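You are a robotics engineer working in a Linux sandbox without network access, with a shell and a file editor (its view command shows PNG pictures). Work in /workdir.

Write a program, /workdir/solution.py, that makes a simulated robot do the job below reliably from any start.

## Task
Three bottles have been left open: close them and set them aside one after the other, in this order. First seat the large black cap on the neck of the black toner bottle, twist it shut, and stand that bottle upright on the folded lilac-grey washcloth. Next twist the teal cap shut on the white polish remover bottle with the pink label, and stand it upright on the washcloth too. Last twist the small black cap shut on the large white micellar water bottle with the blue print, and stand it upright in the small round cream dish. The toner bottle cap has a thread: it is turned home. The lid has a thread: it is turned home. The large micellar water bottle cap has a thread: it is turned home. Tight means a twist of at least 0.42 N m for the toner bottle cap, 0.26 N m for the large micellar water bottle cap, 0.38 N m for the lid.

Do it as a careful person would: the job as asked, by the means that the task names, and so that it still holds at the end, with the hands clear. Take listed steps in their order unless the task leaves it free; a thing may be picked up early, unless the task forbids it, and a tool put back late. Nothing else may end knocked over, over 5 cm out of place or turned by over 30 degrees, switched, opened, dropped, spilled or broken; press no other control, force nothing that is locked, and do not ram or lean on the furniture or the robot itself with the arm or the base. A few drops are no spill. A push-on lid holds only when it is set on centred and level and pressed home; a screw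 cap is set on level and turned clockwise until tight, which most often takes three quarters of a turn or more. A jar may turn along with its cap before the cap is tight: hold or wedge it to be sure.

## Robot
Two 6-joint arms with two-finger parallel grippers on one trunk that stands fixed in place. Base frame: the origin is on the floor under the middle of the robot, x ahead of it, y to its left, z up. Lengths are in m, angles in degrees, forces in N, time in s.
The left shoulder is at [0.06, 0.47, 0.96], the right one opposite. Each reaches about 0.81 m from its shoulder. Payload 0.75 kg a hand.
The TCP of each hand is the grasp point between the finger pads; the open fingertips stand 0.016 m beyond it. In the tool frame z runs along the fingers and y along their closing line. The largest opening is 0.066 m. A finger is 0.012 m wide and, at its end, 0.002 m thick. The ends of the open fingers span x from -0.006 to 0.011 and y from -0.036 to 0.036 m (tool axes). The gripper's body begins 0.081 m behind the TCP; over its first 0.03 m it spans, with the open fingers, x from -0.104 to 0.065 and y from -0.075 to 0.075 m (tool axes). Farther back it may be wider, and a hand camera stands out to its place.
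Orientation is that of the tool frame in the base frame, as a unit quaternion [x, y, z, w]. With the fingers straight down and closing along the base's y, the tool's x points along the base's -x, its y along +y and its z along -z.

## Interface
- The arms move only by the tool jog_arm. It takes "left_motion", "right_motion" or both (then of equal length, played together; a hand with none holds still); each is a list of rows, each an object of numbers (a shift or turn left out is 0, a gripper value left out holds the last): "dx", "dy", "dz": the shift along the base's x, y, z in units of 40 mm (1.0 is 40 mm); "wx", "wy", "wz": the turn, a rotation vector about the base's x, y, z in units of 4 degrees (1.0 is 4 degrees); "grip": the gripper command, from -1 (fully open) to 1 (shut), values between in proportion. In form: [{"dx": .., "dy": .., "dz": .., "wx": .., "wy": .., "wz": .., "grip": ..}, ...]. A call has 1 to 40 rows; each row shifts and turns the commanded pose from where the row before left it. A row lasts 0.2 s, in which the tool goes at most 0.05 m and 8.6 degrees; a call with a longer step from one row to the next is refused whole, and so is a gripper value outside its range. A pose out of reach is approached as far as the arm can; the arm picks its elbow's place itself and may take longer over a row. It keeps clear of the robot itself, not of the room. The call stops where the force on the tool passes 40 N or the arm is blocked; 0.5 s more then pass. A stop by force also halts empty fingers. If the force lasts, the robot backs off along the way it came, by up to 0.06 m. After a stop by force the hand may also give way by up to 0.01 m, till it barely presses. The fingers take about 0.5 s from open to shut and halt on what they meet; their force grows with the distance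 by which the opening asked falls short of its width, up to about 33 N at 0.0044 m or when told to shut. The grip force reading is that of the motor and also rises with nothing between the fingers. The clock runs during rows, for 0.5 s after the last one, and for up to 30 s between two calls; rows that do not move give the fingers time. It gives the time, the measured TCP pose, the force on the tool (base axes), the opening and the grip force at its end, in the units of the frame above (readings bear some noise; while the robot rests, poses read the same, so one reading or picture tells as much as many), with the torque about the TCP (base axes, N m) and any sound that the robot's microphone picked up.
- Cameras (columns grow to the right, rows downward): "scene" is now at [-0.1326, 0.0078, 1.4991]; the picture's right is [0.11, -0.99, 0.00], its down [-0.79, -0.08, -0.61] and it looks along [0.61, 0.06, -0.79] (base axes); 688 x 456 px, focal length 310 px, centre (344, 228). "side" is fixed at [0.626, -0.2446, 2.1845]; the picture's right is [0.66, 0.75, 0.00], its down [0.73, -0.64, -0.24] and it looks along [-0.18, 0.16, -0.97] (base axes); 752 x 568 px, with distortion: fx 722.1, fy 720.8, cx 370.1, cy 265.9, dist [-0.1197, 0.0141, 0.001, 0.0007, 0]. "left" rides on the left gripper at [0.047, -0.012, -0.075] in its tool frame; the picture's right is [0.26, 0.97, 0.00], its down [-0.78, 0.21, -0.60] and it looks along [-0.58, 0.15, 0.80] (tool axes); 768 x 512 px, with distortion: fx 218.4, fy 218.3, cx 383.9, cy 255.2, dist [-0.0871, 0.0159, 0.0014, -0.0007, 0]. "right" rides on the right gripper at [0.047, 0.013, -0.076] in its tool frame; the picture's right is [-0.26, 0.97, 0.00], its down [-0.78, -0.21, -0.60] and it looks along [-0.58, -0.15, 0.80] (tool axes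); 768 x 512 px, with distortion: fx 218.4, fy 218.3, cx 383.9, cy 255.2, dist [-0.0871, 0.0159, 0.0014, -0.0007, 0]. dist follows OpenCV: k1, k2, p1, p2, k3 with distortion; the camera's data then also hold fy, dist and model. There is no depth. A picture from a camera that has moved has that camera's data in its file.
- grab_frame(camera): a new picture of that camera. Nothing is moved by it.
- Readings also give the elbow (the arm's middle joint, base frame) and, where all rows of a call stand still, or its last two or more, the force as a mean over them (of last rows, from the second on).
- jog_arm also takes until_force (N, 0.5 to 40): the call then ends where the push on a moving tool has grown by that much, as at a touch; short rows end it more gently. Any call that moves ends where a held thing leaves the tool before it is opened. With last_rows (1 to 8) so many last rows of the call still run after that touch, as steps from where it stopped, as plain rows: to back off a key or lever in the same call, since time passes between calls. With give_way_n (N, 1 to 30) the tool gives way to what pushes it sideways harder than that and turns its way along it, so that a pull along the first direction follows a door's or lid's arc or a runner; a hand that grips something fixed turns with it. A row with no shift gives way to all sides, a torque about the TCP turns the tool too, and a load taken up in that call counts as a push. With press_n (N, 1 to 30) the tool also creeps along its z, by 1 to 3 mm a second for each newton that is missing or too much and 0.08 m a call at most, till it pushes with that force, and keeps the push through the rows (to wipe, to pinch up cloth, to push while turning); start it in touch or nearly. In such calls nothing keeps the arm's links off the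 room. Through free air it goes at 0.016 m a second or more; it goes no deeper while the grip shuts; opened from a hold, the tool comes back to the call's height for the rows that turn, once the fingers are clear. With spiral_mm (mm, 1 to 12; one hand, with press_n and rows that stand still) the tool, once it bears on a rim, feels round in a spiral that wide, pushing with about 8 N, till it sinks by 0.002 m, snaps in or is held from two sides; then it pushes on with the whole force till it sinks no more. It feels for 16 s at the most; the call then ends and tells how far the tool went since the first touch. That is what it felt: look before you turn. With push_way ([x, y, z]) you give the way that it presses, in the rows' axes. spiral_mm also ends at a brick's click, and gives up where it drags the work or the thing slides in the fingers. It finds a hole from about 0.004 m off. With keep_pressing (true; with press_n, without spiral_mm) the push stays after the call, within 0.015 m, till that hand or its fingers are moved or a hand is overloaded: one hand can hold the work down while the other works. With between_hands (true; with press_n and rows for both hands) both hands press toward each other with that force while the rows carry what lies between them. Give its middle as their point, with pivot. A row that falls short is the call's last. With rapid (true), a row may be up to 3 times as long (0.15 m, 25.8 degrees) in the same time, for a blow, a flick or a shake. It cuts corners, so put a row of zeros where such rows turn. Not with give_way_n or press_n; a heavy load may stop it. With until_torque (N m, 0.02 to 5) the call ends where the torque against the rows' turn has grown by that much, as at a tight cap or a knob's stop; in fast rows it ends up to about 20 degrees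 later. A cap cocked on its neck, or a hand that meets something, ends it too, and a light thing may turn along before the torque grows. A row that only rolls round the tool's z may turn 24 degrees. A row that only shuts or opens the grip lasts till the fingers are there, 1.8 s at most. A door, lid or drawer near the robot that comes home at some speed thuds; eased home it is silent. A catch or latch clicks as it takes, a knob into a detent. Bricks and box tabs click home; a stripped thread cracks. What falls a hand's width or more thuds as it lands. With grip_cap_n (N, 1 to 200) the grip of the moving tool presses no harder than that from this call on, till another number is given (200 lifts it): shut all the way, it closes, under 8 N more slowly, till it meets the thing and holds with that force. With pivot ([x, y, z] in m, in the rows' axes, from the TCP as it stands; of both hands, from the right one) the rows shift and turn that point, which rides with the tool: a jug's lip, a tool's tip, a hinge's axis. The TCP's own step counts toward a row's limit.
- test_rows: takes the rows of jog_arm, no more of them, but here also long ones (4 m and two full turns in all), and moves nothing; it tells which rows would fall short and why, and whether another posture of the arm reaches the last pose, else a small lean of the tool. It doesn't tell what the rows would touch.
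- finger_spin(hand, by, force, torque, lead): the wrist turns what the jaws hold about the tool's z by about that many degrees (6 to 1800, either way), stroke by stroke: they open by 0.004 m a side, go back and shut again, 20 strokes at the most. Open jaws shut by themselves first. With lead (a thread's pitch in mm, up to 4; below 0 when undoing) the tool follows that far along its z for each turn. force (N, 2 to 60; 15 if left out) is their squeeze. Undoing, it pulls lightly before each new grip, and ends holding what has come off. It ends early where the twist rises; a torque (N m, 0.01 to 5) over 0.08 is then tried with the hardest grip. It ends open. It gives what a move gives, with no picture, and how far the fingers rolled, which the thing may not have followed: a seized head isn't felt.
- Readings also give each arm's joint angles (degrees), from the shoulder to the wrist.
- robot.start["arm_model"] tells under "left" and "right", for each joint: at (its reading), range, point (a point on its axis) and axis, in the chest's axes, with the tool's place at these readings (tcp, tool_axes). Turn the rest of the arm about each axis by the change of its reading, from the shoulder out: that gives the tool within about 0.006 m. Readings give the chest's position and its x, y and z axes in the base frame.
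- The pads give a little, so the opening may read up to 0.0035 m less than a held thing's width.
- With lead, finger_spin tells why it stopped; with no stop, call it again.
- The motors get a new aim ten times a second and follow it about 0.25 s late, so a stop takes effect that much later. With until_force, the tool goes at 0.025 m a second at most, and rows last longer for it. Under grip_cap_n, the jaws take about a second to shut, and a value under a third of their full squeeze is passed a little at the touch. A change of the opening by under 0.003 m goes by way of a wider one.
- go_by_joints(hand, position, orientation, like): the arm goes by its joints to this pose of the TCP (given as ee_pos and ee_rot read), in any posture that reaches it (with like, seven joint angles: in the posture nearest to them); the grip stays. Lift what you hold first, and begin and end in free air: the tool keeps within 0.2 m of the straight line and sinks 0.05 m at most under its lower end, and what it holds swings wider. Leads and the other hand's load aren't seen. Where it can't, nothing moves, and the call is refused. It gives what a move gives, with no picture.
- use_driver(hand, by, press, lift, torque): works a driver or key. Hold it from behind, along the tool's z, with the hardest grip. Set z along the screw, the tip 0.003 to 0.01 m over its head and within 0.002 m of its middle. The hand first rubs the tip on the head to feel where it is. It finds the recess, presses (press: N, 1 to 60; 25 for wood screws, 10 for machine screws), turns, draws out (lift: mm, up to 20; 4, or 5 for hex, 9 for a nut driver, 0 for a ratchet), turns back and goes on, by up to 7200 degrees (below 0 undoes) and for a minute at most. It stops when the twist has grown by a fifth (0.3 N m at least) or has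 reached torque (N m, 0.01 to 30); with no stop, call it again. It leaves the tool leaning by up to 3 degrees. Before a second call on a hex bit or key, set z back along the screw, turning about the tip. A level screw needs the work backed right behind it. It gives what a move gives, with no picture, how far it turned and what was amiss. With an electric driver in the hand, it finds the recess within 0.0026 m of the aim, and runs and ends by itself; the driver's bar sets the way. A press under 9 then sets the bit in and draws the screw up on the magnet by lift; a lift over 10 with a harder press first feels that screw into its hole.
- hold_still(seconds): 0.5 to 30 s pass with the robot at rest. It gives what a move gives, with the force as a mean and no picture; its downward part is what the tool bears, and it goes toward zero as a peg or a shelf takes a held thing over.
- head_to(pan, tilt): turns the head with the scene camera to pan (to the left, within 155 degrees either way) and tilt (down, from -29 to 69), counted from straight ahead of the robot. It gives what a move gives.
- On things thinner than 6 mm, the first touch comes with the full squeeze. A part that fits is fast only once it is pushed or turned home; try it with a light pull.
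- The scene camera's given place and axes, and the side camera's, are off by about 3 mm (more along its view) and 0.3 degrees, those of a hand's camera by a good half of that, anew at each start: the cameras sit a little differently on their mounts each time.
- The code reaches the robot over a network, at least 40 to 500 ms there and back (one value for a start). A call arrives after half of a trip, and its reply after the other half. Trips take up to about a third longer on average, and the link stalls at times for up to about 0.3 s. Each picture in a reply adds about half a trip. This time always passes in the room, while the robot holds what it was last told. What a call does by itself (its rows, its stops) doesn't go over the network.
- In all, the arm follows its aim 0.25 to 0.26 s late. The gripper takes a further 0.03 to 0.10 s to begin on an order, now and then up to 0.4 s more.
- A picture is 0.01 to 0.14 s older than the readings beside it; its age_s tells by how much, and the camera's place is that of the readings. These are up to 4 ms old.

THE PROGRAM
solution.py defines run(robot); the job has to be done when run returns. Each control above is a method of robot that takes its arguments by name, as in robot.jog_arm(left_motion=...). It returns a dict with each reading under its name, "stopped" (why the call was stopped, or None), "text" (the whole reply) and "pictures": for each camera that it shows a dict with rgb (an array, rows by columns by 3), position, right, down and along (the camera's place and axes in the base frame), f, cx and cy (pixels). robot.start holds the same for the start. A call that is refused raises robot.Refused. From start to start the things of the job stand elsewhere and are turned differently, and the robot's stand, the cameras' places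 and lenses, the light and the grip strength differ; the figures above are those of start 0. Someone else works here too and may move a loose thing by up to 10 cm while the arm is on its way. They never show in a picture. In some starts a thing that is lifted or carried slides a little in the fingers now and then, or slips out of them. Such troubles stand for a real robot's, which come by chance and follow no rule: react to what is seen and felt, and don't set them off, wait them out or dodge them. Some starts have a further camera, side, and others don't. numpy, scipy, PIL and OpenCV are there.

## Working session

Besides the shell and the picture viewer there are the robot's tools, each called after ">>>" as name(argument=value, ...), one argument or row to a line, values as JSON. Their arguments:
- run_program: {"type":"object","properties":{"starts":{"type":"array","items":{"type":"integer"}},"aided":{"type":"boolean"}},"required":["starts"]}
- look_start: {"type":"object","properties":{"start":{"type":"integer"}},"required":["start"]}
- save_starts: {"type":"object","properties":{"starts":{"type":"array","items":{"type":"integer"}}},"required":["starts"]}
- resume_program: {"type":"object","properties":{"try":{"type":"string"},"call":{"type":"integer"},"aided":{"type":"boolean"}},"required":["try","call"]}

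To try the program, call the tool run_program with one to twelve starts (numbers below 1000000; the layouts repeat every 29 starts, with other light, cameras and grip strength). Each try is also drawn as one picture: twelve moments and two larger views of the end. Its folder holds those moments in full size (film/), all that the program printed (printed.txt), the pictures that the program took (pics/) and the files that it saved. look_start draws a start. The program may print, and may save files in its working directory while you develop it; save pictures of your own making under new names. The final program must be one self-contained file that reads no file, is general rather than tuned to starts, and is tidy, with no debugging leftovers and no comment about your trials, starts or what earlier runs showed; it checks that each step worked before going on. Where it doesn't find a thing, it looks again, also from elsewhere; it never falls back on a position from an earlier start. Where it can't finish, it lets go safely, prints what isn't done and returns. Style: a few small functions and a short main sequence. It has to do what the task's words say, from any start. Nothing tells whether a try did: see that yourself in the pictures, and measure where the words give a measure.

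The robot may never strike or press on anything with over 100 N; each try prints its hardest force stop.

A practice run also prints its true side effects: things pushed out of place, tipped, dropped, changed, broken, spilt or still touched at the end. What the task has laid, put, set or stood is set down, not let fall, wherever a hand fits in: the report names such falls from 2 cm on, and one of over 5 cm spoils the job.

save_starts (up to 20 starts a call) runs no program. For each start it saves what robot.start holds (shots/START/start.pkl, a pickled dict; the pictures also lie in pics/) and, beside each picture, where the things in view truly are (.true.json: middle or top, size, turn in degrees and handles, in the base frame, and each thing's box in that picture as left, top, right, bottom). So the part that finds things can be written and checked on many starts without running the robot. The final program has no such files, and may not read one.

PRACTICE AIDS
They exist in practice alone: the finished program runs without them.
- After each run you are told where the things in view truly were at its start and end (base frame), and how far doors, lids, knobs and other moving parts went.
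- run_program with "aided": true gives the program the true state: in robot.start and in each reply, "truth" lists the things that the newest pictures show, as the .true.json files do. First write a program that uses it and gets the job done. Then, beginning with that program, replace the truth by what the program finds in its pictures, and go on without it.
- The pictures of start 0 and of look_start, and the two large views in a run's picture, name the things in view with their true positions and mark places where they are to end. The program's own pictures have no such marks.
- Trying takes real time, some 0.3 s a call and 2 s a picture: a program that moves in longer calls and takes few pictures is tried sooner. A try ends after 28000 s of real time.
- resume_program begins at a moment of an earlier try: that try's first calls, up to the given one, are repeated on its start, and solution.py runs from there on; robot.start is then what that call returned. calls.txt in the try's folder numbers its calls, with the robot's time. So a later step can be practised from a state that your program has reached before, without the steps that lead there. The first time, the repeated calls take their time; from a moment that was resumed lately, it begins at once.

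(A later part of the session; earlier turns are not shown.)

View /workdir/v.png

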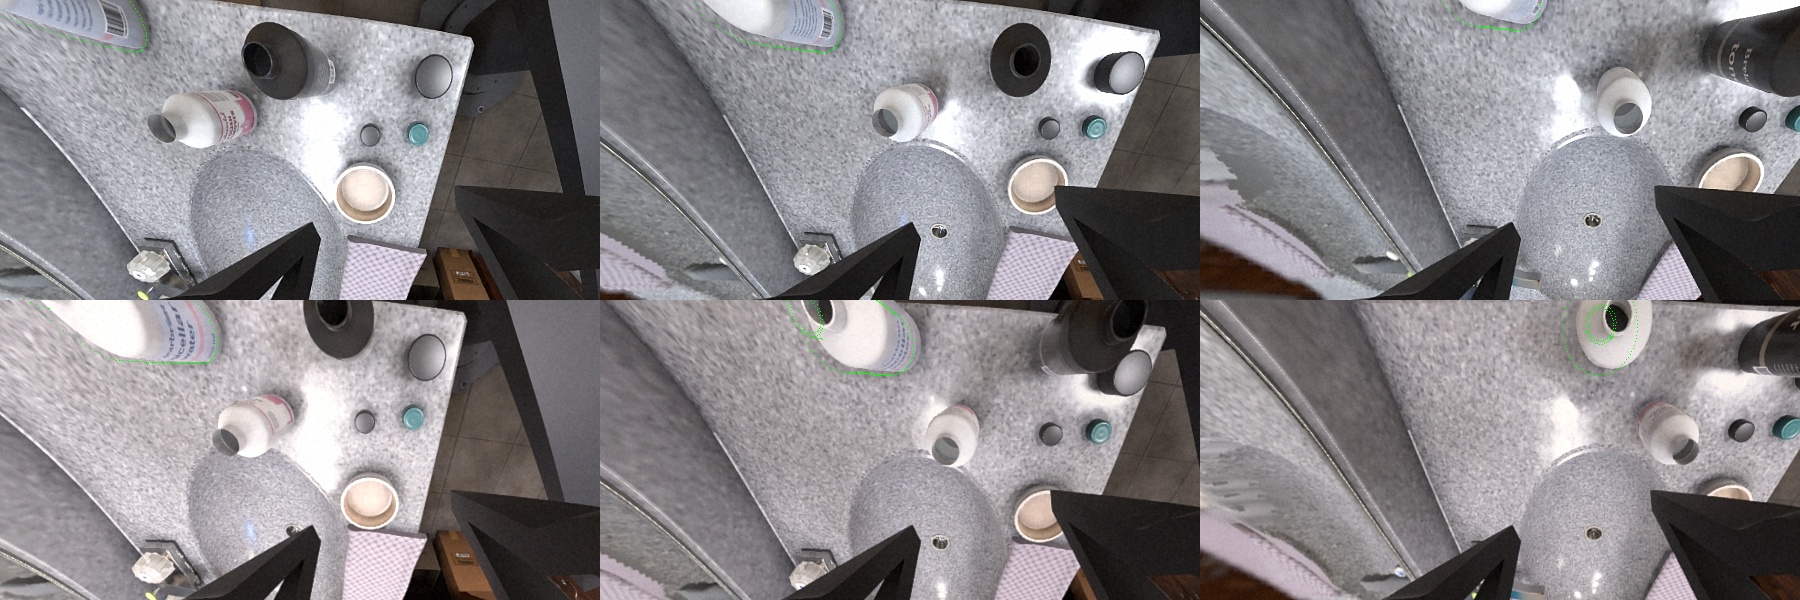

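```bash
cd /workdir && wc -l src/*.py && cat src/10_head.py src/20_thing.py src/30_view.py src/35_find.py
```

```text
  106 src/10_head.py
   93 src/20_thing.py
  133 src/30_view.py
   84 src/35_find.py
  238 src/40_arm.py
  171 src/50_world.py
  104 src/60_plan.py
  252 src/70_steps.py
 1181 total
"""Close three bottles and set them aside.

The right hand works from above: it brings each bottle within reach of both arms and puts its cap on.
The left hand works from the side: it holds the bottle against the twist and carries it to its place.
All the things are round, so they are found by fitting their outlines to the pictures. The same fit
keeps track of how far each hand truly is from where its motors say.
"""
import copy

import cv2
import numpy as np
from scipy.spatial.transform import Rotation

X, Y, Z = np.eye(3)
DEG = np.pi / 180

# Bottle, cap, twist, and the spot where the bottle ends: so far along the washcloth from its middle, or the dish.
JOB = (("toner bottle", "large black cap", 0.42, 0.045),
       ("polish remover bottle", "teal cap", 0.38, -0.037),
       ("micellar water bottle", "small black cap", 0.26, "dish"))
ROUNDS = 14

COUNTER_HEIGHT, COUNTER_THICKNESS = 0.82, 0.02
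SINK_MIDDLE, SINK_RADII = np.array([0.275, 0.402]), np.array([0.165, 0.252])  # from the counter's corner
CLOTH_SIZE, CLOTH_THICKNESS = np.array([0.28, 0.138]), 0.009
DISH_FLOOR = 0.005
HOME_DEPTH = 0.0135  # how far a tight cap reaches down over the neck

# In mm: the side profile as (radius, height), the radius of the opening in the top, the height of a grip
# from above, and rings (colour, radius, height) on which the thing shows a colour.
THINGS = {
    "toner bottle": dict(
        profile=[(20, 0), (22, 3), (22, 128), (20.3, 132), (9.2, 143), (9.2, 156)], bore=7.8, grip=117,
        marks=[("black", 14, 12), ("black", 14, 70), ("black", 14, 120)]),
    "dish": dict(
        profile=[(32.5, 0), (39.5, 4), (40.5, 25), (43, 33)], bore=38.8, grip=0, marks=[("cream", 28, 25)]),
    "teal cap": dict(profile=[(13.7, 0), (13, 17), (12.5, 18)], bore=0, grip=19.5, marks=[("teal", 7, 12)]),
    "large black cap": dict(profile=[(19.8, 0), (19.6, 39), (19, 40)], bore=0, grip=34, marks=[("black", 11, 4)]),
    "small black cap": dict(profile=[(12.8, 0), (12.6, 16.8), (12, 17.8)], bore=0, grip=19.5, marks=[("black", 7, 2)]),
    "micellar water bottle": dict(
        profile=[(25, 0), (27, 3), (27, 102), (25.5, 105), (9.2, 121), (9.2, 134)], bore=7.7, grip=93,
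        marks=[("bluish", 16, 35), ("white", 17, 103), ("dim", 3, 134)]),
    "polish remover bottle": dict(
        profile=[(21, 0), (24, 4), (24, 91), (21.3, 96.7), (11, 113.5), (11, 126)], bore=0, grip=83, mouth=133,
        marks=[("reddish", 14, 40), ("white", 15, 93), ("dim", 5, 126)]),
}
STANDING = np.array([0.01, 0.01, 1e-4, 1e-3, 1e-3])  # how unsure the pose of a thing on the counter is
GOOD_MATCH, PLAIN_TO_SEE = 0.45, 0.28
UNSEEN = 0.35  # how much of any colour a hidden pixel is taken to show

SHOULDER = {"left": np.array([0.06, 0.47, 0.96]), "right": np.array([0.06, -0.47, 0.96])}
JOINT_SIGN = {"left": np.array([-1, 1, 1, -1, 1, -1]), "right": np.ones(6)}
JOINT_AXES = (Z, Y, Y, Z, Y, Z)
JOINT_SPREAD = np.array([2, 1, 1.5, 3.5, 3, 3]) * DEG
HAND_LENGTH, FULL_OPENING = 0.1997, 0.066
WRIST_REACH = (0.87, 1.07), (0.588, 0.565)  # at these heights of the TCP; an arm that is stretched further moves badly
LINKS = (0 * Z, 0.05955 * X + 0.3 * Z, 0.3 * Z, 0 * Z, 0 * Z, HAND_LENGTH * Z)
FINGER_OUTLINE = np.array([[17.8, 54.8, -30], [9.2, 32.8, 16], [-1.2, 32.6, 16], [-17.4, 37.1, -30]]) / 1000
# How far a joint's command runs ahead of the joint while its angle grows or shrinks.
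LEAD_GROWING = np.array([0.14, -0.25, 0.0, 0.12, 0.15, 0.18]) * DEG
LEAD_SHRINKING = np.array([-0.14, -2.38, -0.72, -0.12, -0.3, -0.18]) * DEG
WRIST_FRICTION, TWIST_MARGIN, LIGHT_PUSH, FIRM_GRIP = 0.1, 0.12, 4, 15
SIDE_LEAN = 80 * DEG
FIRST_ROLL, ROLL_LIMIT = -148 * DEG, 168 * DEG
PARKED = {"left": np.array([0.5, 0.47, 1.02]), "right": np.array([0.25, -0.35, 1.1])}
# Rounds of places from which the right hand looks: along the counter's two edges, and the roll in degrees.
VIEWPOINTS = (((0.08, 0.11, -10), (0.19, 0.11, -20), (0.3, 0.11, -30)), ((0.3, 0.06, 60), (0.17, 0.2, -20), (0.05, 0.2, -90)))
ENOUGH_ROOM, AMPLE_ROOM = 0.008, 0.018
EASY_REACH, FULL_REACH = 0.7, 0.765  # of the left hand as it points outward
LIFTS = (0.04, 0.06, 0.155, 0.2)
TRAVEL_HEIGHT, SIDE_TRAVEL_HEIGHT = COUNTER_HEIGHT + 0.22, COUNTER_HEIGHT + 0.115


class Trouble(Exception):
    """A step did not work."""


def turn(vector):
    return Rotation.from_rotvec(vector).as_matrix()


def length(vectors):
    return np.linalg.norm(vectors, axis=-1)


def unit(vectors):
    return vectors / (length(vectors)[..., None] + 1e-12)


def ring(radius, count):
    angles = np.linspace(0, 2 * np.pi, count, endpoint=False)
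    return radius * np.c_[np.cos(angles), np.sin(angles), 0 * angles]


def grid(xs, ys, zs=(0,)):
    return np.stack(np.meshgrid(xs, ys, zs), -1).reshape(-1, 3)


def filled(corners):
    """Points all over the convex body with these corners."""
    return np.linspace(corners[:, None], corners[None], 9).reshape(-1, 3)


MOUNT_SHIFTS = grid(*[np.linspace(-0.005, 0.005, 21)] * 3)


class Thing:
    """A solid of revolution. Its pose is the middle of its foot and its tilt about x and y."""

    def __init__(self, name):
        kind = THINGS[name]
        self.name, self.marks, self.bore, self.grip_height = name, kind["marks"], kind["bore"] / 1000, kind["grip"] / 1000
        self.radii, self.heights = np.array(kind["profile"]).T / 1000
        self.radius, self.height = self.radii.max(), self.heights[-1]
        self.mouth = kind.get("mouth", 1000 * self.height) / 1000
        self.pose, self.closed = np.zeros(5), False

    def put(self, foot, axis=Z):
        self.pose[:] = *foot, *(unit(np.cross(Z, axis)) * np.arccos(np.clip(axis[2], -1, 1)))[:2]

    def moved(self, foot):
        """A copy that stands upright at foot."""
        twin = copy.copy(self)
        twin.pose = np.r_[foot, 0, 0]
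        return twin

    def wear(self, cap):
        """Make the tight cap a part of this bottle."""
        edge = self.mouth - HOME_DEPTH
        heights = np.r_[self.heights[self.heights < edge - 0.001], edge - 0.0001]
        self.radii = np.r_[np.interp(heights, self.heights, self.radii), cap.radii]
        self.heights, self.height = np.r_[heights, edge + cap.heights], edge + cap.height
        self.marks = self.marks[:2] + [(colour, radius, 1000 * edge + height) for colour, radius, height in cap.marks]
        self.bore, self.closed = 0, True

    @property
    def foot(self):
        return self.pose[:3].copy()

    @property
    def axes(self):
        return turn([*self.pose[3:], 0])

    @property
    def axis(self):
        return self.axes[:, 2]

    def at(self, height):
        return self.foot + height * self.axis

    def rings(self, grow=0):
        """Points round each corner of the profile."""
        return np.vstack([ring(radius + grow, 10) + self.at(height) for radius, height in zip(self.radii, self.heights)])

    def outline(self, eye, step=0.002):
        """Points and tangents of the silhouette and of the top rim, as seen from eye."""
        eye = (eye - self.foot) @ self.axes
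        radii, heights = np.r_[0, self.radii, 0], np.r_[0, self.heights, self.height]
        rise, spread = np.diff(heights), np.diff(radii)
        facing = -spread * (eye[2] - heights[:-1]) - rise * radii[:-1]
        points, tangents = [], []
        for i in range(1, len(radii) - 1):
            around = ring(1, max(40, int(2 * np.pi * radii[i] / step)))
            below, above = (rise[k] * (around @ eye) + facing[k] > 0 for k in (i - 1, i))
            around = around[below | above if i == len(radii) - 2 else below != above]
            points.append(around * radii[i] + heights[i] * Z)
            tangents.append(np.cross(Z, around))
            limit = rise[i] * length(eye[:2])
            if abs(facing[i]) < limit:
                for angle in np.arctan2(eye[1], eye[0]) + np.array([1, -1]) * np.arccos(-facing[i] / limit):
                    out = np.array([np.cos(angle), np.sin(angle), 0])
                    slope = spread[i] * out + rise[i] * Z
                    count = max(1, int(rise[i] / step))
                    points.append(radii[i] * out + heights[i] * Z + np.outer((np.arange(count) + 0.5) / count, slope))
                    tangents.append(np.tile(unit(slope), (count, 1)))
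        if self.bore and eye[2] > self.height:
            around = ring(1, max(40, int(2 * np.pi * self.bore / step)))
            points.append(around * self.bore + self.height * Z)
            tangents.append(np.cross(Z, around))
        return np.vstack(points) @ self.axes.T + self.foot, np.vstack(tangents) @ self.axes.T

    def hides(self, points, eye, grow):
        """Which of the points lie behind this thing."""
        start = (points - self.foot) @ self.axes
        ray = (eye - points) @ self.axes + 1e-9
        nearest = -(start[:, :2] * ray[:, :2]).sum(1) / (ray[:, :2] ** 2).sum(1)
        along = np.c_[nearest, (self.heights - start[:, 2:]) / ray[:, 2:]]
        probe = start[:, None] + along[..., None] * ray[:, None]
        inside = length(probe[..., :2]) < np.interp(probe[..., 2], self.heights, self.radii) + grow
        inside &= np.abs(probe[..., 2] - self.height / 2) < self.height / 2 + 1e-6
        return (inside & (along > 0.003) & (along < 1)).any(1)

    def distance(self, points):
        """About how far the points are from this thing as it stands upright."""
        aside, above = length(points[..., :2] - self.pose[:2]), points[..., 2] - self.pose[2]
        radius = np.interp(above - 0.005, self.heights[1:], self.radii[1:])
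        return np.maximum(aside - radius, above - self.height)


class View:
    """A picture with its camera."""

    def __init__(self, picture, camera):
        self.camera, self.image = camera, picture["rgb"].astype(np.float32)
        self.given = (np.array(picture["position"], float),
                      Rotation.from_matrix(np.c_[picture["right"], picture["down"], picture["along"]]).as_matrix())
        self.eye, self.axes = self.given
        self.focal = np.array([picture["f"], picture.get("fy", picture["f"])])
        self.centre = np.array([picture["cx"], picture["cy"]]) - 0.5
        self.dist = np.array(picture.get("dist", np.zeros(5)), float)
        self.free = np.ones(self.image.shape[:2], np.uint8)
        smooth = cv2.GaussianBlur(self.image, (0, 0), 1.0)
        gx, gy = cv2.Sobel(smooth, cv2.CV_32F, 1, 0) / 8, cv2.Sobel(smooth, cv2.CV_32F, 0, 1) / 8
        xx, yy, xy = (gx * gx).sum(2), (gy * gy).sum(2), (gx * gy).sum(2)
        self.directions = np.dstack([xx - yy, 2 * xy]) / (xx + yy + 100)[..., None]

    def project(self, points):
        seen = (points - self.eye) @ self.axes
        x, y = (seen[..., k] / np.maximum(seen[..., 2], 1e-3) for k in (0, 1))
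        k1, k2, p1, p2, k3 = self.dist
        r2 = x * x + y * y
        gain = 1 + r2 * (k1 + r2 * (k2 + r2 * k3))
        u = x * gain + 2 * p1 * x * y + p2 * (r2 + 2 * x * x)
        v = y * gain + 2 * p2 * x * y + p1 * (r2 + 2 * y * y)
        return np.clip(np.stack([u, v], -1) * self.focal + self.centre, -5000, 5000)

    def cover(self, corners):
        """Mark what lies behind a convex body as hidden."""
        points = filled(corners)
        points = points[(points - self.eye) @ self.axes[:, 2] > 0.005]
        if len(points):
            cv2.fillConvexPoly(self.free, cv2.convexHull(self.project(points).astype(np.int32)), 0)

    def hide(self, arms):
        """Mark what lies behind these arms as hidden, and nothing else."""
        self.free[:] = 1
        for arm in arms:
            for part in arm.parts(self.camera):
                self.cover(part)

    def at(self, image, points):
        return sample(image, self.project(points))

    def contour(self, thing, others=()):
        """The visible outline: points, their pixels, normals and weights, and the share that is visible."""
        points, tangents = thing.outline(self.eye)
        shown = (self.at(self.free, points) > 0) & ~thing.hides(points, self.eye, -0.0003)
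        for other in others:
            if other.name != thing.name:
                shown &= ~other.hides(points, self.eye, 0.001)
        points = points[shown]
        pixels = self.project(points)
        step = self.project(points + 0.001 * tangents[shown]) - pixels
        return points, pixels, unit(step)[:, ::-1] * [-1, 1], np.minimum(1, length(step)), shown.mean()

    def edges(self, pixels, normals, reach):
        """How far along each normal the nearest clear edge lies, and how clear it is (0 to 1)."""
        steps = np.arange(-reach - 1, reach + 1.1, 0.5)
        across = np.linspace(-1.4, 1.4, 5)[:, None] * (normals[:, ::-1] * [1, -1])[:, None, None]
        strip = sample(self.image, pixels[:, None, None] + steps[:, None, None] * normals[:, None, None] + across)
        strip = strip.mean(2)
        change, steps = length(strip[:, 2:] - strip[:, :-2]), steps[2:-2]
        before, here, after = change[:, :-2], change[:, 1:-1], change[:, 2:]
        peaks = here * ((here >= before) & (here >= after))
        best = np.arange(len(pixels)), np.argmax(np.sqrt(peaks) * np.exp(-0.5 * (steps / reach) ** 2), 1)
        fine = 0.25 * (before - after)[best] / np.minimum((before - 2 * here + after)[best], -1e-6)
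        return steps[best[1]] + np.clip(fine, -0.25, 0.25), np.minimum(1, peaks[best] / 50)

    def measure(self, thing, others, reach):
        """For the visible outline: pixel offsets to the edges, their change with a twist of the
        thing about the origin, the edges' clarity and the points' weights."""
        points, pixels, normals, weights, _ = self.contour(thing, others)
        if not len(points):
            return np.zeros(0), np.zeros((0, 6)), np.zeros(0), np.zeros(0)
        offsets, clarity = self.edges(pixels, normals, reach)
        slope = np.stack([((self.project(points + 1e-4 * e) - pixels) * normals).sum(1) / 1e-4 for e in (X, Y, Z)], 1)
        return offsets, np.c_[slope, np.cross(points, slope)], clarity, weights

    def match(self, thing, others=()):
        """The share of the visible outline that lies on edges of its own direction."""
        points, pixels, normals, weights, _ = self.contour(thing, others)
        if not len(points):
            return 0
        field = sample(self.edge_field(1.0), pixels)
        aligned = (field * doubled(normals)).sum(1) > 0.01 + 0.6 * length(field)
        return np.average(aligned & (np.abs(self.edges(pixels, normals, 3)[0]) < 1.2), weights=weights)

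    def edge_field(self, blur):
        """Edge directions (as doubled angles) of about unit size, spread over a few pixels."""
        return cv2.GaussianBlur(self.directions * self.free[..., None], (0, 0), blur)

    def agreement(self, field, places, normals, weights):
        """How well an outline fits the edge field at each of many places."""
        return (self.at(field, places) * doubled(normals)).sum(2) @ weights / (weights.sum() + 1e-9)


def doubled(normals):
    return np.c_[normals[:, 0] ** 2 - normals[:, 1] ** 2, 2 * normals[:, 0] * normals[:, 1]]


def sample(image, pixels):
    table = np.asarray(pixels, np.float32).reshape(len(pixels), -1, 2)
    return cv2.remap(image, table, None, cv2.INTER_LINEAR).reshape(pixels.shape[:-1] + image.shape[2:])


def twist_about(point):
    """The matrix that turns a shift and turn about point into one about the origin."""
    matrix = np.eye(6)
    matrix[:3, 3:] = np.cross(point, np.eye(3)).T
    return matrix


def robust_step(slopes, offsets, weights, prior, drift, reach):
    """One least-squares step that discounts stray edges. Returns the step and the information after it."""
    step = np.zeros(len(drift))
    for scale in np.maximum(0.5, reach / np.array([1, 2, 4, 4])):
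        trust = 0.3 * weights / (1 + ((offsets - slopes @ step) / scale) ** 2) ** 2
        information = slopes.T @ (slopes * trust[:, None]) + prior
        step = np.linalg.solve(information, slopes.T @ (trust * offsets) - prior @ drift)
    return step, information


def fit(view, thing, spread, others=(), reaches=(6, 4, 3, 2, 2)):
    """Move one thing onto its outline in a view whose camera is taken as known."""
    first, prior = thing.pose.copy(), np.diag(np.array(spread) ** -2.0)
    for reach in reaches:
        offsets, slopes, clarity, weights = view.measure(thing, others, reach)
        slopes = slopes @ twist_about(thing.foot)[:, :5]
        thing.pose += robust_step(slopes, offsets, weights * clarity, prior, thing.pose - first, reach)[0]
    return view.match(thing, others)


class Counter:
    """The counter top, found by its corner: it is light against the dark cupboard below."""

    def __init__(self, view):
        light = np.log(cv2.GaussianBlur(view.image[..., 2], (0, 0), 1) + 10)
        steps = np.linspace(0.01, 0.3, 20)
        inner, outer = (np.r_[grid([side], steps), grid(steps, [side])] - COUNTER_THICKNESS * Z for side in (0.005, -0.005))
        corners = grid(np.arange(0.1, 0.45, 0.004), np.arange(-0.3, 0.15, 0.004), [COUNTER_HEIGHT])
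        found = []
        for axes in turn(np.outer(np.arange(-55, -34, 2) * DEG, Z)):
            inside, outside = (corners[:, None] + points @ axes.T for points in (inner, outer))
            seen = view.at(view.free, inside) * view.at(view.free, outside)
            score = (np.clip(view.at(light, inside) - view.at(light, outside), -1, 1.5) * seen).mean(1)
            found.append((score.max(), corners[score.argmax()], axes))
        score, self.corner, self.axes = max(found, key=lambda item: item[0])
        if score < 0.4:
            raise Trouble("the counter was not found")

    def margin(self, points):
        """How far the points are from the counter's edges and from the sink."""
        flat = ((points - self.corner) @ self.axes)[..., :2]
        return np.minimum(flat.min(-1), (length((flat - SINK_MIDDLE) / SINK_RADII) - 1) * SINK_RADII.mean())

    def places(self, step, margin):
        """Places on the near side of the sink."""
        flat = grid(np.arange(0, 0.5, step), np.arange(0, 0.4, step))
        places = flat[flat[:, :2].min(1) < 0.22] @ self.axes.T + self.corner
        return places[self.margin(places) > margin]


def colour_maps(view, counter):
    """How strongly (0 to 1) each pixel shows each colour, with the counter taken as grey."""
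    places = counter.places(0.01, 0.01)
    grey = np.median(view.at(view.image, places)[view.at(view.free, places) > 0], 0)
    red, green, blue = np.log((cv2.GaussianBlur(view.image, (0, 0), 0.8) + 3) / (grey + 3)).transpose(2, 0, 1)
    light = (red + green + blue) / 3
    pale = light > -0.6
    lilac = np.clip(pale * (np.minimum(red, blue) - green) / 0.035, 0, 1)
    maps = {"black": -light / 0.9, "dim": 0.4 - light / 0.4, "white": 0.1 + light / 0.3 - 0.5 * lilac,
            "teal": (green - red) / 0.15, "cream": pale * (red - blue) / 0.15, "lilac": lilac,
            "bluish": pale * (0.6 + (blue - red) / 0.08), "reddish": pale * (0.6 + (red - blue) / 0.08)}
    return {name: np.where(view.free, np.clip(value, 0, 1), UNSEEN).astype(np.float32) for name, value in maps.items()}


class Cloth:
    """The washcloth, found by its colour."""

    def __init__(self, view, counter):
        lilac = colour_maps(view, counter)["lilac"]
        middles = grid(np.arange(-0.03, 0.2, 0.005), np.arange(0.2, 0.6, 0.005), [CLOTH_THICKNESS])
        middles = middles @ counter.axes.T + counter.corner
        sheet = grid(*(np.arange(0.005, size, 0.01) - size / 2 for size in CLOTH_SIZE))
        found = []
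        for axes in counter.axes @ turn(np.outer(np.arange(60, 121, 5) * DEG, Z)):
            score = view.at(lilac, middles[:, None] + sheet @ axes.T).mean(1)
            found.append((score.max(), middles[score.argmax()], axes))
        score, self.middle, self.axes = max(found, key=lambda item: item[0])
        if score < UNSEEN + 0.1:
            raise Trouble("the washcloth was not found")

    def distance(self, point):
        return (np.abs((point - self.middle) @ self.axes)[:2] - CLOTH_SIZE / 2).max()


def search(views, counter, thing, others):
    """Look all over the counter for a thing. Returns how like it the best place is, and that place."""
    steps, places = np.arange(-0.0135, 0.015, 0.003), counter.places(0.03, -0.015)
    shifts = grid(steps, steps) @ counter.axes.T
    feet, scores = places[:, None] + shifts, np.zeros((len(places), len(shifts)))
    for view in copy.deepcopy(views):
        for other in others:
            view.cover(other.rings(0.003))
        field, colours = view.edge_field(1.0), colour_maps(view, counter)
        for i, place in enumerate(places):
            points, _, normals, weights, shown = view.contour(thing.moved(place))
            if shown > 0.3:
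                score = view.agreement(field, shifts[:, None] + points[::2], normals[::2], weights[::2]) * shown
                for colour, radius, height in thing.marks:
                    score *= view.at(colours[colour], feet[i, :, None] + (ring(radius, 10) + height * Z) / 1000).mean(1)
                scores[i] += score / len(views)
    scores *= counter.margin(feet) > 0
    return scores.max(), feet.reshape(-1, 3)[scores.argmax()]
```

```bash
cd /workdir && cat src/40_arm.py src/50_world.py
```

```text
def chain(side, angles):
    """TCP, tool axes and Jacobian of an arm."""
    point, axes, pivots = SHOULDER[side], np.eye(3), []
    for angle, axis, link in zip(angles, JOINT_AXES, LINKS):
        pivots.append((point, axes @ axis))
        axes = axes @ turn(axis * angle)
        point = point + axes @ link
    return point, axes, np.array([np.r_[np.cross(axis, point - at), axis] for at, axis in pivots]).T


def finger_parts(opening):
    """The fingers as convex parts in tool axes."""
    cuts = [grid(xs, (-0.001, thick), [z]) + Y * opening / 2 for xs, thick, z in (
        ((-0.006, 0.011), 0.003, 0.017), ((-0.014, 0.019), 0.022, -0.03),
        ((-0.02, 0.021), 0.044, -0.05), ((-0.03, 0.021), 0.044, -0.08))]
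    return [np.vstack(cuts[i:i + 2]) * [1, sign, 1] for i in range(3) for sign in (1, -1)]


def hand_parts(side, opening):
    """The fingers, their rail, the hand's camera and the motor with its bracket."""
    return finger_parts(opening) + [
        grid((-0.033, 0.024), (-0.077, 0.077), (-0.11, -0.081)),
        grid((0.02, 0.065), (-0.03, 0.005) if side == "left" else (-0.005, 0.03), (-0.1, -0.062)),
        grid((-0.112, 0.025), (-0.03, 0.03), (-0.17, -0.095))]


class Arm:
    """One arm. Its poses are the true ones: the readings corrected by the joint errors seen so far.

    The hand's attitude is given by lean (outward from straight down) and roll (about the fingers).
    """

    def __init__(self, robot, side, joint_error):
        self.robot, self.side, self.other = robot, side, None
        self.joint_error, self.mount_error = joint_error, np.zeros(3)
        self.mount_evidence = -(length(MOUNT_SHIFTS) / 0.012) ** 2
        self.read(robot.start)
        self.lean, self.busy_with, self.located = 0, None, False
        self.lead = (LEAD_GROWING + LEAD_SHRINKING) / 2
        self.command = self.angles + self.lead

    def read(self, reply):
        self.angles = np.delete(reply[self.side + "_joint angles"], 2) * DEG * JOINT_SIGN[self.side]
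        tcp, _, jacobian = chain(self.side, self.angles)
        self.angles[:3] += np.linalg.solve(jacobian[:3, :3], reply[self.side + "_ee_pos"] - tcp)
        self.opening, self.elbow = reply[self.side + "_opening"], reply[self.side + "_elbow"]
        self.squeeze, self.twist = reply[self.side + "_finger_force"], reply[self.side + "_torque"][2]

    def first_covariance(self):
        """The joints may be some degrees off, but in such a way that the fingertips start near their reading."""
        shifts = chain(self.side, self.angles)[2][:3] / 0.008
        return np.linalg.inv(np.diag(JOINT_SPREAD ** -2) + shifts.T @ shifts)

    @property
    def tcp(self):
        return chain(self.side, self.angles + self.joint_error)[0]

    @property
    def axes(self):
        return chain(self.side, self.angles + self.joint_error)[1]

    @property
    def roll(self):
        return 0 if self.side == "left" and self.lean else self.angles[5]

    def parts(self, camera):
        """The convex parts of the arm that a camera may see."""
        if camera == self.side:
            return [part @ self.axes.T + self.tcp for part in finger_parts(self.opening)]
        joints = SHOULDER[self.side], self.elbow, self.tcp - HAND_LENGTH * self.axes[:, 2]
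        knobs = [grid(*[(-0.04, 0.04)] * 3) + joint for joint in joints]
        hand = [part @ self.axes.T + self.tcp for part in hand_parts(self.side, self.opening)]
        return hand + [np.vstack(knobs[:2]), np.vstack(knobs[1:])]

    def find_mount(self, view):
        """Learn how far the hand's camera is off its given place, by where it sees the dark open fingers."""
        grey, shifts = view.image.mean(2), MOUNT_SHIFTS[:, None] - self.mount_error
        for sign in (1, -1):
            corners = FINGER_OUTLINE * [1, sign, 1]
            for start, end in zip(corners, corners[1:]):
                pixels = view.project((np.linspace(start, end, 12)[1:-1] - shifts) @ self.axes.T + self.tcp)
                outward = 0.7 * unit(np.gradient(pixels, axis=1))[..., ::-1] * [-1, 1]
                contrast = sample(grey, pixels + outward) - sample(grey, pixels - outward)
                self.mount_evidence += np.sqrt(np.abs(contrast) / 60).mean(1)
        self.mount_error = MOUNT_SHIFTS[np.argmax(self.mount_evidence)]

    def correct(self, view):
        """Put the hand's camera where it truly is. Returns its twist per change of the joint errors."""
        read_tcp, read_axes, _ = chain(self.side, self.angles)
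        tcp, axes, jacobian = chain(self.side, self.angles + self.joint_error)
        change = axes @ read_axes.T
        view.eye = tcp + change @ (view.given[0] - read_tcp) + axes @ self.mount_error
        view.axes = change @ view.given[1]
        return twist_about(tcp) @ jacobian

    def least_lean(self, tcps):
        """How far the hand has to lean to reach these points."""
        way = tcps - SHOULDER[self.side]
        far, reach = length(way), np.interp(tcps[..., 2], *WRIST_REACH)
        stretch = (far ** 2 + HAND_LENGTH ** 2 - reach ** 2) / (2 * far * HAND_LENGTH)
        return np.where(stretch < 1, np.arcsin(way[..., 2] / far) + np.arcsin(np.clip(stretch, -1, 1)), np.pi)

    def swept(self, tcps, lean, roll, opening):
        """Points all over the hand for each of these places of the TCP."""
        points = np.vstack([filled(part) for part in hand_parts(self.side, opening)])
        points = points[np.unique(np.round(points / 0.015) @ [1, 100, 10000], return_index=True)[1]]
        way = tcps - SHOULDER[self.side]
        angles = np.arctan2(way[:, 1], way[:, 0]), np.pi - np.maximum(lean, self.least_lean(tcps)), np.ones(len(way)) * roll
        return tcps[:, None] + points @ Rotation.from_euler("ZYZ", np.transpose(angles)).inv().as_matrix()

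    def outward(self, point):
        return unit((point - SHOULDER[self.side]) * [1, 1, 0])

    def way_out(self, tcp):
        """The points by which the open hand draws back from there: the right one upward, the left one sideways."""
        if self.side == "right":
            return np.array([[*tcp[:2], TRAVEL_HEIGHT]])
        distance = length((tcp - SHOULDER[self.side])[:2])
        near, far = (SHOULDER[self.side] + reach * self.outward(tcp) for reach in (max(0.46, distance - 0.06), 0.46))
        return np.array([[*near[:2], tcp[2] + 0.01], [*near[:2], SIDE_TRAVEL_HEIGHT], [*far[:2], SIDE_TRAVEL_HEIGHT]])

    def way_in(self, thing):
        """The points by which the open hand comes to grip a thing.
        The left hand holds a bottle as high as the right one leaves room for."""
        if self.side == "right":
            return np.array([*self.way_out(thing.foot), thing.at(thing.height + 0.032), thing.at(thing.grip_height)])
        tcp = thing.at(thing.mouth - 0.058)
        return np.array([*self.way_out(tcp)[::-1], tcp])

    def solve(self, tcp, lean, roll, angles):
        """The joint angles for a pose, starting from angles near them."""
        lean = max(lean, self.least_lean(tcp))
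        up = np.array([-np.sin(lean) * np.cos(roll), np.sin(lean) * np.sin(roll), -np.cos(lean)])
        joint, angle = (5, roll) if self.side == "right" else (3, 0)
        angles, moving = angles.copy(), np.arange(6) != joint
        angles[joint] = angle
        for _ in range(30):
            point, axes, jacobian = chain(self.side, angles + self.joint_error)
            miss = np.r_[tcp - point, np.cross(axes @ up, Z)[:2]]
            if length(miss) < 1e-5:
                return angles
            step = np.linalg.solve(jacobian[:5, moving], miss)
            angles[moving] += step * min(1, 0.3 / np.abs(step).max())
            angles[2] = max(angles[2], 20 * DEG)
        raise Trouble(f"the {self.side} hand cannot reach {np.round(tcp, 3)}")

    def jog(self, rows, **options):
        """Play rows. A call without options is meant to run to its end."""
        reply = self.robot.jog_arm(**{self.side + "_motion": rows}, **options)
        self.read(reply)
        self.other.read(reply)
        if reply["stopped"] or "out of reach" in reply["text"]:
            self.command = self.angles
            if not options:
                raise Trouble(reply["stopped"] or f"the {self.side} hand is at the end of its reach")

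    def send(self, commands, **options):
        """Run through commanded joint angles."""
        rows = []
        for command in commands:
            (tcp, axes, _), (new_tcp, new_axes, _) = chain(self.side, self.command), chain(self.side, command)
            row = np.r_[(new_tcp - tcp) / 0.04, Rotation.from_matrix(new_axes @ axes.T).as_rotvec() / (4 * DEG)]
            parts = int(max(length(row[:3]) / 1.2, length(row[3:]) / 2.13)) + 1
            rows += [dict(zip(("dx", "dy", "dz", "wx", "wy", "wz"), (row / parts).tolist()))] * parts
            self.command = command
        for first in range(0, len(rows), 40):
            self.jog(rows[first:first + 40], **options)

    def follow(self, path):
        """Run through joint angles, with each command ahead of its joint by what friction holds back.
        What is still missing at the end is made up in the next move."""
        commands = []
        for angles, change in zip(path, np.diff([self.angles, *path], axis=0) * len(path)):
            self.lead = np.select([change > 0.04 * DEG, change < -0.04 * DEG], [LEAD_GROWING, LEAD_SHRINKING], self.lead)
            commands.append(angles + self.lead)
        self.send(commands)
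        self.lead = np.clip(self.command - self.angles, LEAD_SHRINKING, LEAD_GROWING)
        self.command = self.angles + self.lead

    def spin(self, angle, **options):
        """Roll the wrist alone."""
        count = min(40, int(abs(angle) / (8 * DEG)) + 1)
        self.send(np.linspace(self.command, self.command + np.eye(6)[5] * angle, count + 1)[1:], **options)

    def move(self, tcp, lean=None, roll=None, step=0.02):
        """Go there in a straight line."""
        start = np.r_[self.tcp, self.lean, self.roll]
        goal = np.r_[tcp, self.lean if lean is None else lean, self.roll if roll is None else roll]
        count = int(max(length((goal - start)[:3]) / step, length((goal - start)[3:]) / (7 * DEG))) + 1
        path = [self.angles]
        for pose in np.linspace(start, goal, count + 1)[1:]:
            path.append(self.solve(pose[:3], *pose[3:], path[-1]))
        self.lean = goal[3]
        self.follow(path[1:])

    def settle(self, tcp, within=0.0015):
        """Go there, and repeat short moves until the TCP rests near enough."""
        for _ in range(5):
            if length((tcp - self.tcp) * [1, 1, 0.6]) < within:
                break
            self.move(tcp, step=0.008)
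            if length(tcp - self.tcp) > 0.025:
                raise Trouble(f"something is in the way of the {self.side} hand")

    def park(self):
        self.move(PARKED[self.side], SIDE_LEAN * (self.side == "left"), 0, step=0.04)

    def press(self, shift=0 * Z, **options):
        """Push down lightly for a moment, shifting sideways. That leaves the command at the height of the hand."""
        self.jog([{"dx": shift[0] / 0.04 / 12, "dy": shift[1] / 0.04 / 12}] * 12, press_n=LIGHT_PUSH, push_way=[0, 0, -1], **options)
        tcp, _, jacobian = chain(self.side, self.command)
        shift = np.r_[shift[:2], (chain(self.side, self.angles)[0] - tcp)[2]]
        self.command = self.command + np.linalg.inv(jacobian)[:, :3] @ shift

    def relax(self):
        """Stop pushing."""
        self.lead = (LEAD_GROWING + LEAD_SHRINKING) / 2
        self.follow([self.angles] * 2)

    def turn_sideways(self, tcp):
        """Change to the posture in which the hand points outward."""
        self.lean = SIDE_LEAN
        self.command = self.solve(tcp, self.lean, self.roll, np.array([0, 0.3, 2, 0, -0.4, 0])) + self.lead
        tcp, axes, _ = chain(self.side, self.command)
        like = np.insert(self.command * JOINT_SIGN[self.side] / DEG, 2, 0)
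        self.read(self.robot.go_by_joints(
            hand=self.side, position=tcp.tolist(), orientation=Rotation.from_matrix(axes).as_quat().tolist(), like=like.tolist()))

    def grip(self, *openings):
        self.jog([{"grip": float(np.clip(1 - 2 * opening / FULL_OPENING, -1, 1))} for opening in openings] + [{}])

    def check_grip(self):
        if self.squeeze < FIRM_GRIP:
            self.grip(0)
        if self.squeeze < FIRM_GRIP or not -0.007 < self.opening - 2 * self.busy_with.radius < 0.002:
            raise Trouble(f"the {self.side} hand has no firm hold of the {self.busy_with.name}")


class World:
    """What is known of the things, the arms' errors and the head camera's error, with its covariance."""

    def __init__(self, robot):
        self.robot, self.random = robot, np.random.default_rng(0)
        self.slots = {"right": slice(0, 6), "left": slice(6, 12), "scene": slice(12, 18)}
        self.slots.update({name: slice(18 + 5 * i, 23 + 5 * i) for i, name in enumerate(THINGS)})
        spread = np.r_[np.zeros(12), [0.003] * 3, [0.3 * DEG] * 3, np.tile(STANDING, len(THINGS))]
        self.state, self.covariance = np.zeros(len(spread)), np.diag(spread ** 2)
        self.arms = {side: Arm(robot, side, self.state[self.slots[side]]) for side in SHOULDER}
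        self.left, self.right = self.arms["left"], self.arms["right"]
        self.left.other, self.right.other = self.right, self.left
        for side, arm in self.arms.items():
            self.covariance[self.slots[side], self.slots[side]] = arm.first_covariance()
        self.things = {name: Thing(name) for name in THINGS}
        for name, thing in self.things.items():
            thing.pose = self.state[self.slots[name]]
        self.known, self.riding, self.counter, self.cloth = [], {}, None, None

    def note(self, thing, foot, spread=STANDING, axis=Z):
        """Start a thing afresh at a place."""
        slot = self.slots[thing.name]
        thing.put(foot, axis)
        self.covariance[slot, :] = self.covariance[:, slot] = 0
        self.covariance[slot, slot] = np.diag(np.array(spread) ** 2)
        self.forget(thing)
        self.known.append(thing)

    def forget(self, thing):
        self.riding.pop(thing, None)
        if thing in self.known:
            self.known.remove(thing)

    def loosen(self, name, spread):
        index = self.slots[name].start + np.arange(len(spread))
        self.covariance[index, index] += np.array(spread) ** 2

    def correct(self, view):
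        if view.camera in self.arms:
            return self.arms[view.camera].correct(view)
        error = self.state[self.slots["scene"]]
        view.eye, view.axes = view.given[0] + error[:3], turn(error[3:]) @ view.given[1]
        return twist_about(view.eye)

    def picture(self, camera):
        view = View(self.robot.grab_frame(camera=camera)["pictures"][camera], camera)
        self.correct(view)
        if camera in self.arms and self.arms[camera].opening > FULL_OPENING - 0.001:
            self.arms[camera].find_mount(view)
            self.correct(view)
        view.hide(self.arms.values())
        return view

    def attach(self, arm, thing):
        """From now on the thing rides with the hand."""
        self.forget(thing)
        self.riding[thing] = arm, (thing.foot - arm.tcp) @ arm.axes, thing.axis @ arm.axes

    def carried(self):
        """The things that ride with a hand, at their present places."""
        for thing, (arm, foot, axis) in self.riding.items():
            thing.put(arm.tcp + arm.axes @ foot, arm.axes @ axis)
        return list(self.riding)

    def guess_error(self, view):
        """Search for the joint errors that lay all outlines on their edges, by scattering ever finer round the best."""
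        contours = [view.contour(thing, self.known) for thing in self.known]
        points, normals, weights = (np.concatenate([contour[k] for contour in contours])[::3] for k in (0, 2, 3))
        slot, motion = self.slots[view.camera], twist_about(-view.eye) @ self.correct(view)
        best = np.zeros((1, 6))
        for count, scale, blur in ((20000, 1.3, 3), (6000, 0.25, 2), (3000, 0.1, 1.5), (2000, 0.04, 1)):
            errors = self.random.choice(best, count)
            errors += scale * self.random.multivariate_normal(np.zeros(6), self.covariance[slot, slot], count)
            twists = errors @ motion.T
            places = (points - view.eye - twists[:, None, :3]) @ turn(twists[:, 3:]) + view.eye
            best = errors[np.argsort(view.agreement(view.edge_field(blur), places, normals, weights))[-count // 100:]]
        return best[-1]

    def adjust(self, view, things, start, covariance):
        """Fit the camera and the things to a picture together, held by a prior. Returns the covariance after it."""
        others, prior = self.known + self.carried(), np.linalg.inv(covariance)
        for reach in (8, 6, 4, 3, 2, 2) if view.camera in self.arms else (3, 2, 2):
            motion, blocks = self.correct(view), []
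            for thing in things:
                offsets, slopes, clarity, weights = view.measure(thing, others, reach)
                rows = np.zeros((len(offsets), len(start)))
                rows[:, self.slots[view.camera]] = -slopes @ motion
                rows[:, self.slots[thing.name]] = slopes @ twist_about(thing.foot)[:, :5]
                blocks.append((rows, offsets, weights * clarity))
            step, information = robust_step(*map(np.concatenate, zip(*blocks)), prior, self.state - start, reach)
            self.state += step
        self.correct(view)
        return np.linalg.inv(information)

    def update(self, view):
        """Learn from the things that fit a picture, and return them. To locate a hand, most have to fit."""
        arm = self.arms.get(view.camera)
        if arm:
            self.loosen(view.camera, np.array([0.06, 0.06, 0.08, 0.15, 0.15, 0.15]) * DEG)
        for thing in self.known:
            self.loosen(thing.name, [0.0003] * 2)
        others, before, guess, least = self.known + self.carried(), self.state.copy(), 0, 1
        used = [thing for thing in self.known if view.contour(thing, others)[4] > 0.2]
        if used and arm and not arm.located:
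            guess, least = self.guess_error(view), max(2, len(used) // 2 + 1)
        self.matches = {}
        while len(used) >= least:
            self.state[self.slots[view.camera]] += guess
            covariance = self.adjust(view, used, before, self.covariance)
            matches = [view.match(thing, others) for thing in used]
            self.matches.update(zip(used, matches))
            if min(matches) > GOOD_MATCH:
                self.covariance = covariance
                if arm:
                    arm.located = True
                return set(used)
            del used[np.argmin(matches)]
            self.state[:] = before
        self.correct(view)
        return set()

    def look(self, *cameras):
        """Take pictures and learn from them. Returns the things that are seen where they should be."""
        return {thing for camera in cameras for thing in self.update(self.picture(camera))}

    def confirm(self, thing, *cameras):
        if not any(thing in self.look(camera) for camera in cameras):
            raise Trouble(f"the {thing.name} is not where it was")

    def inspect(self, thing):
        """Measure how a carried thing sits in the fingers. Tells whether it was seen."""
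        arm = self.riding[thing][0]
        view = self.picture("right" if arm is self.right else "scene")
        self.update(view)
        view.hide([arm])
        others, expected, found = self.known + self.carried(), thing.pose.copy(), []
        for shift in np.r_[grid([0], [0], -np.arange(0, 0.45 * thing.height, 0.005)), ring(0.002, 4)]:
            thing.pose[:] = expected + [*shift, 0, 0]
            match = fit(view, thing, [0.0015] * 3 + [3 * DEG] * 2, others)
            found.append((match - 0.5 * length(thing.foot - expected[:3]) / thing.height, match, thing.pose.copy()))
        _, match, thing.pose[:] = max(found, key=lambda item: item[0])
        if match > GOOD_MATCH:
            self.attach(arm, thing)
        self.carried()
        return match > GOOD_MATCH

    def missing(self):
        return [thing for thing in self.things.values() if thing not in self.known and thing not in self.riding]

    def besides(self, *things):
        return [thing for thing in self.known if thing not in things]

    def destination(self, spot):
        """Where a bottle is to stand: in the dish, or at a spot along the washcloth."""
        return self.things[spot].at(DISH_FLOOR) if spot == "dish" else self.cloth.middle + spot * self.cloth.axes[:, 0]

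    def join(self, bottle, cap):
        self.forget(self.things.pop(cap.name))
        bottle.wear(cap)

    def find(self, views, least):
        """Search the views for the missing things. A find counts if its outline fits in the views."""
        for thing in self.missing():
            likeness, foot = search(views, self.counter, thing, self.known)
            twin = thing.moved(foot)
            sizes = np.sqrt([view.contour(twin, self.known)[3].sum() for view in views]) + 1e-9
            matches = [fit(views[i], twin, STANDING, self.known) for i in np.argsort(sizes)]
            if likeness > least and np.average(matches, weights=np.sort(sizes)) > GOOD_MATCH:
                self.note(thing, twin.foot)
```

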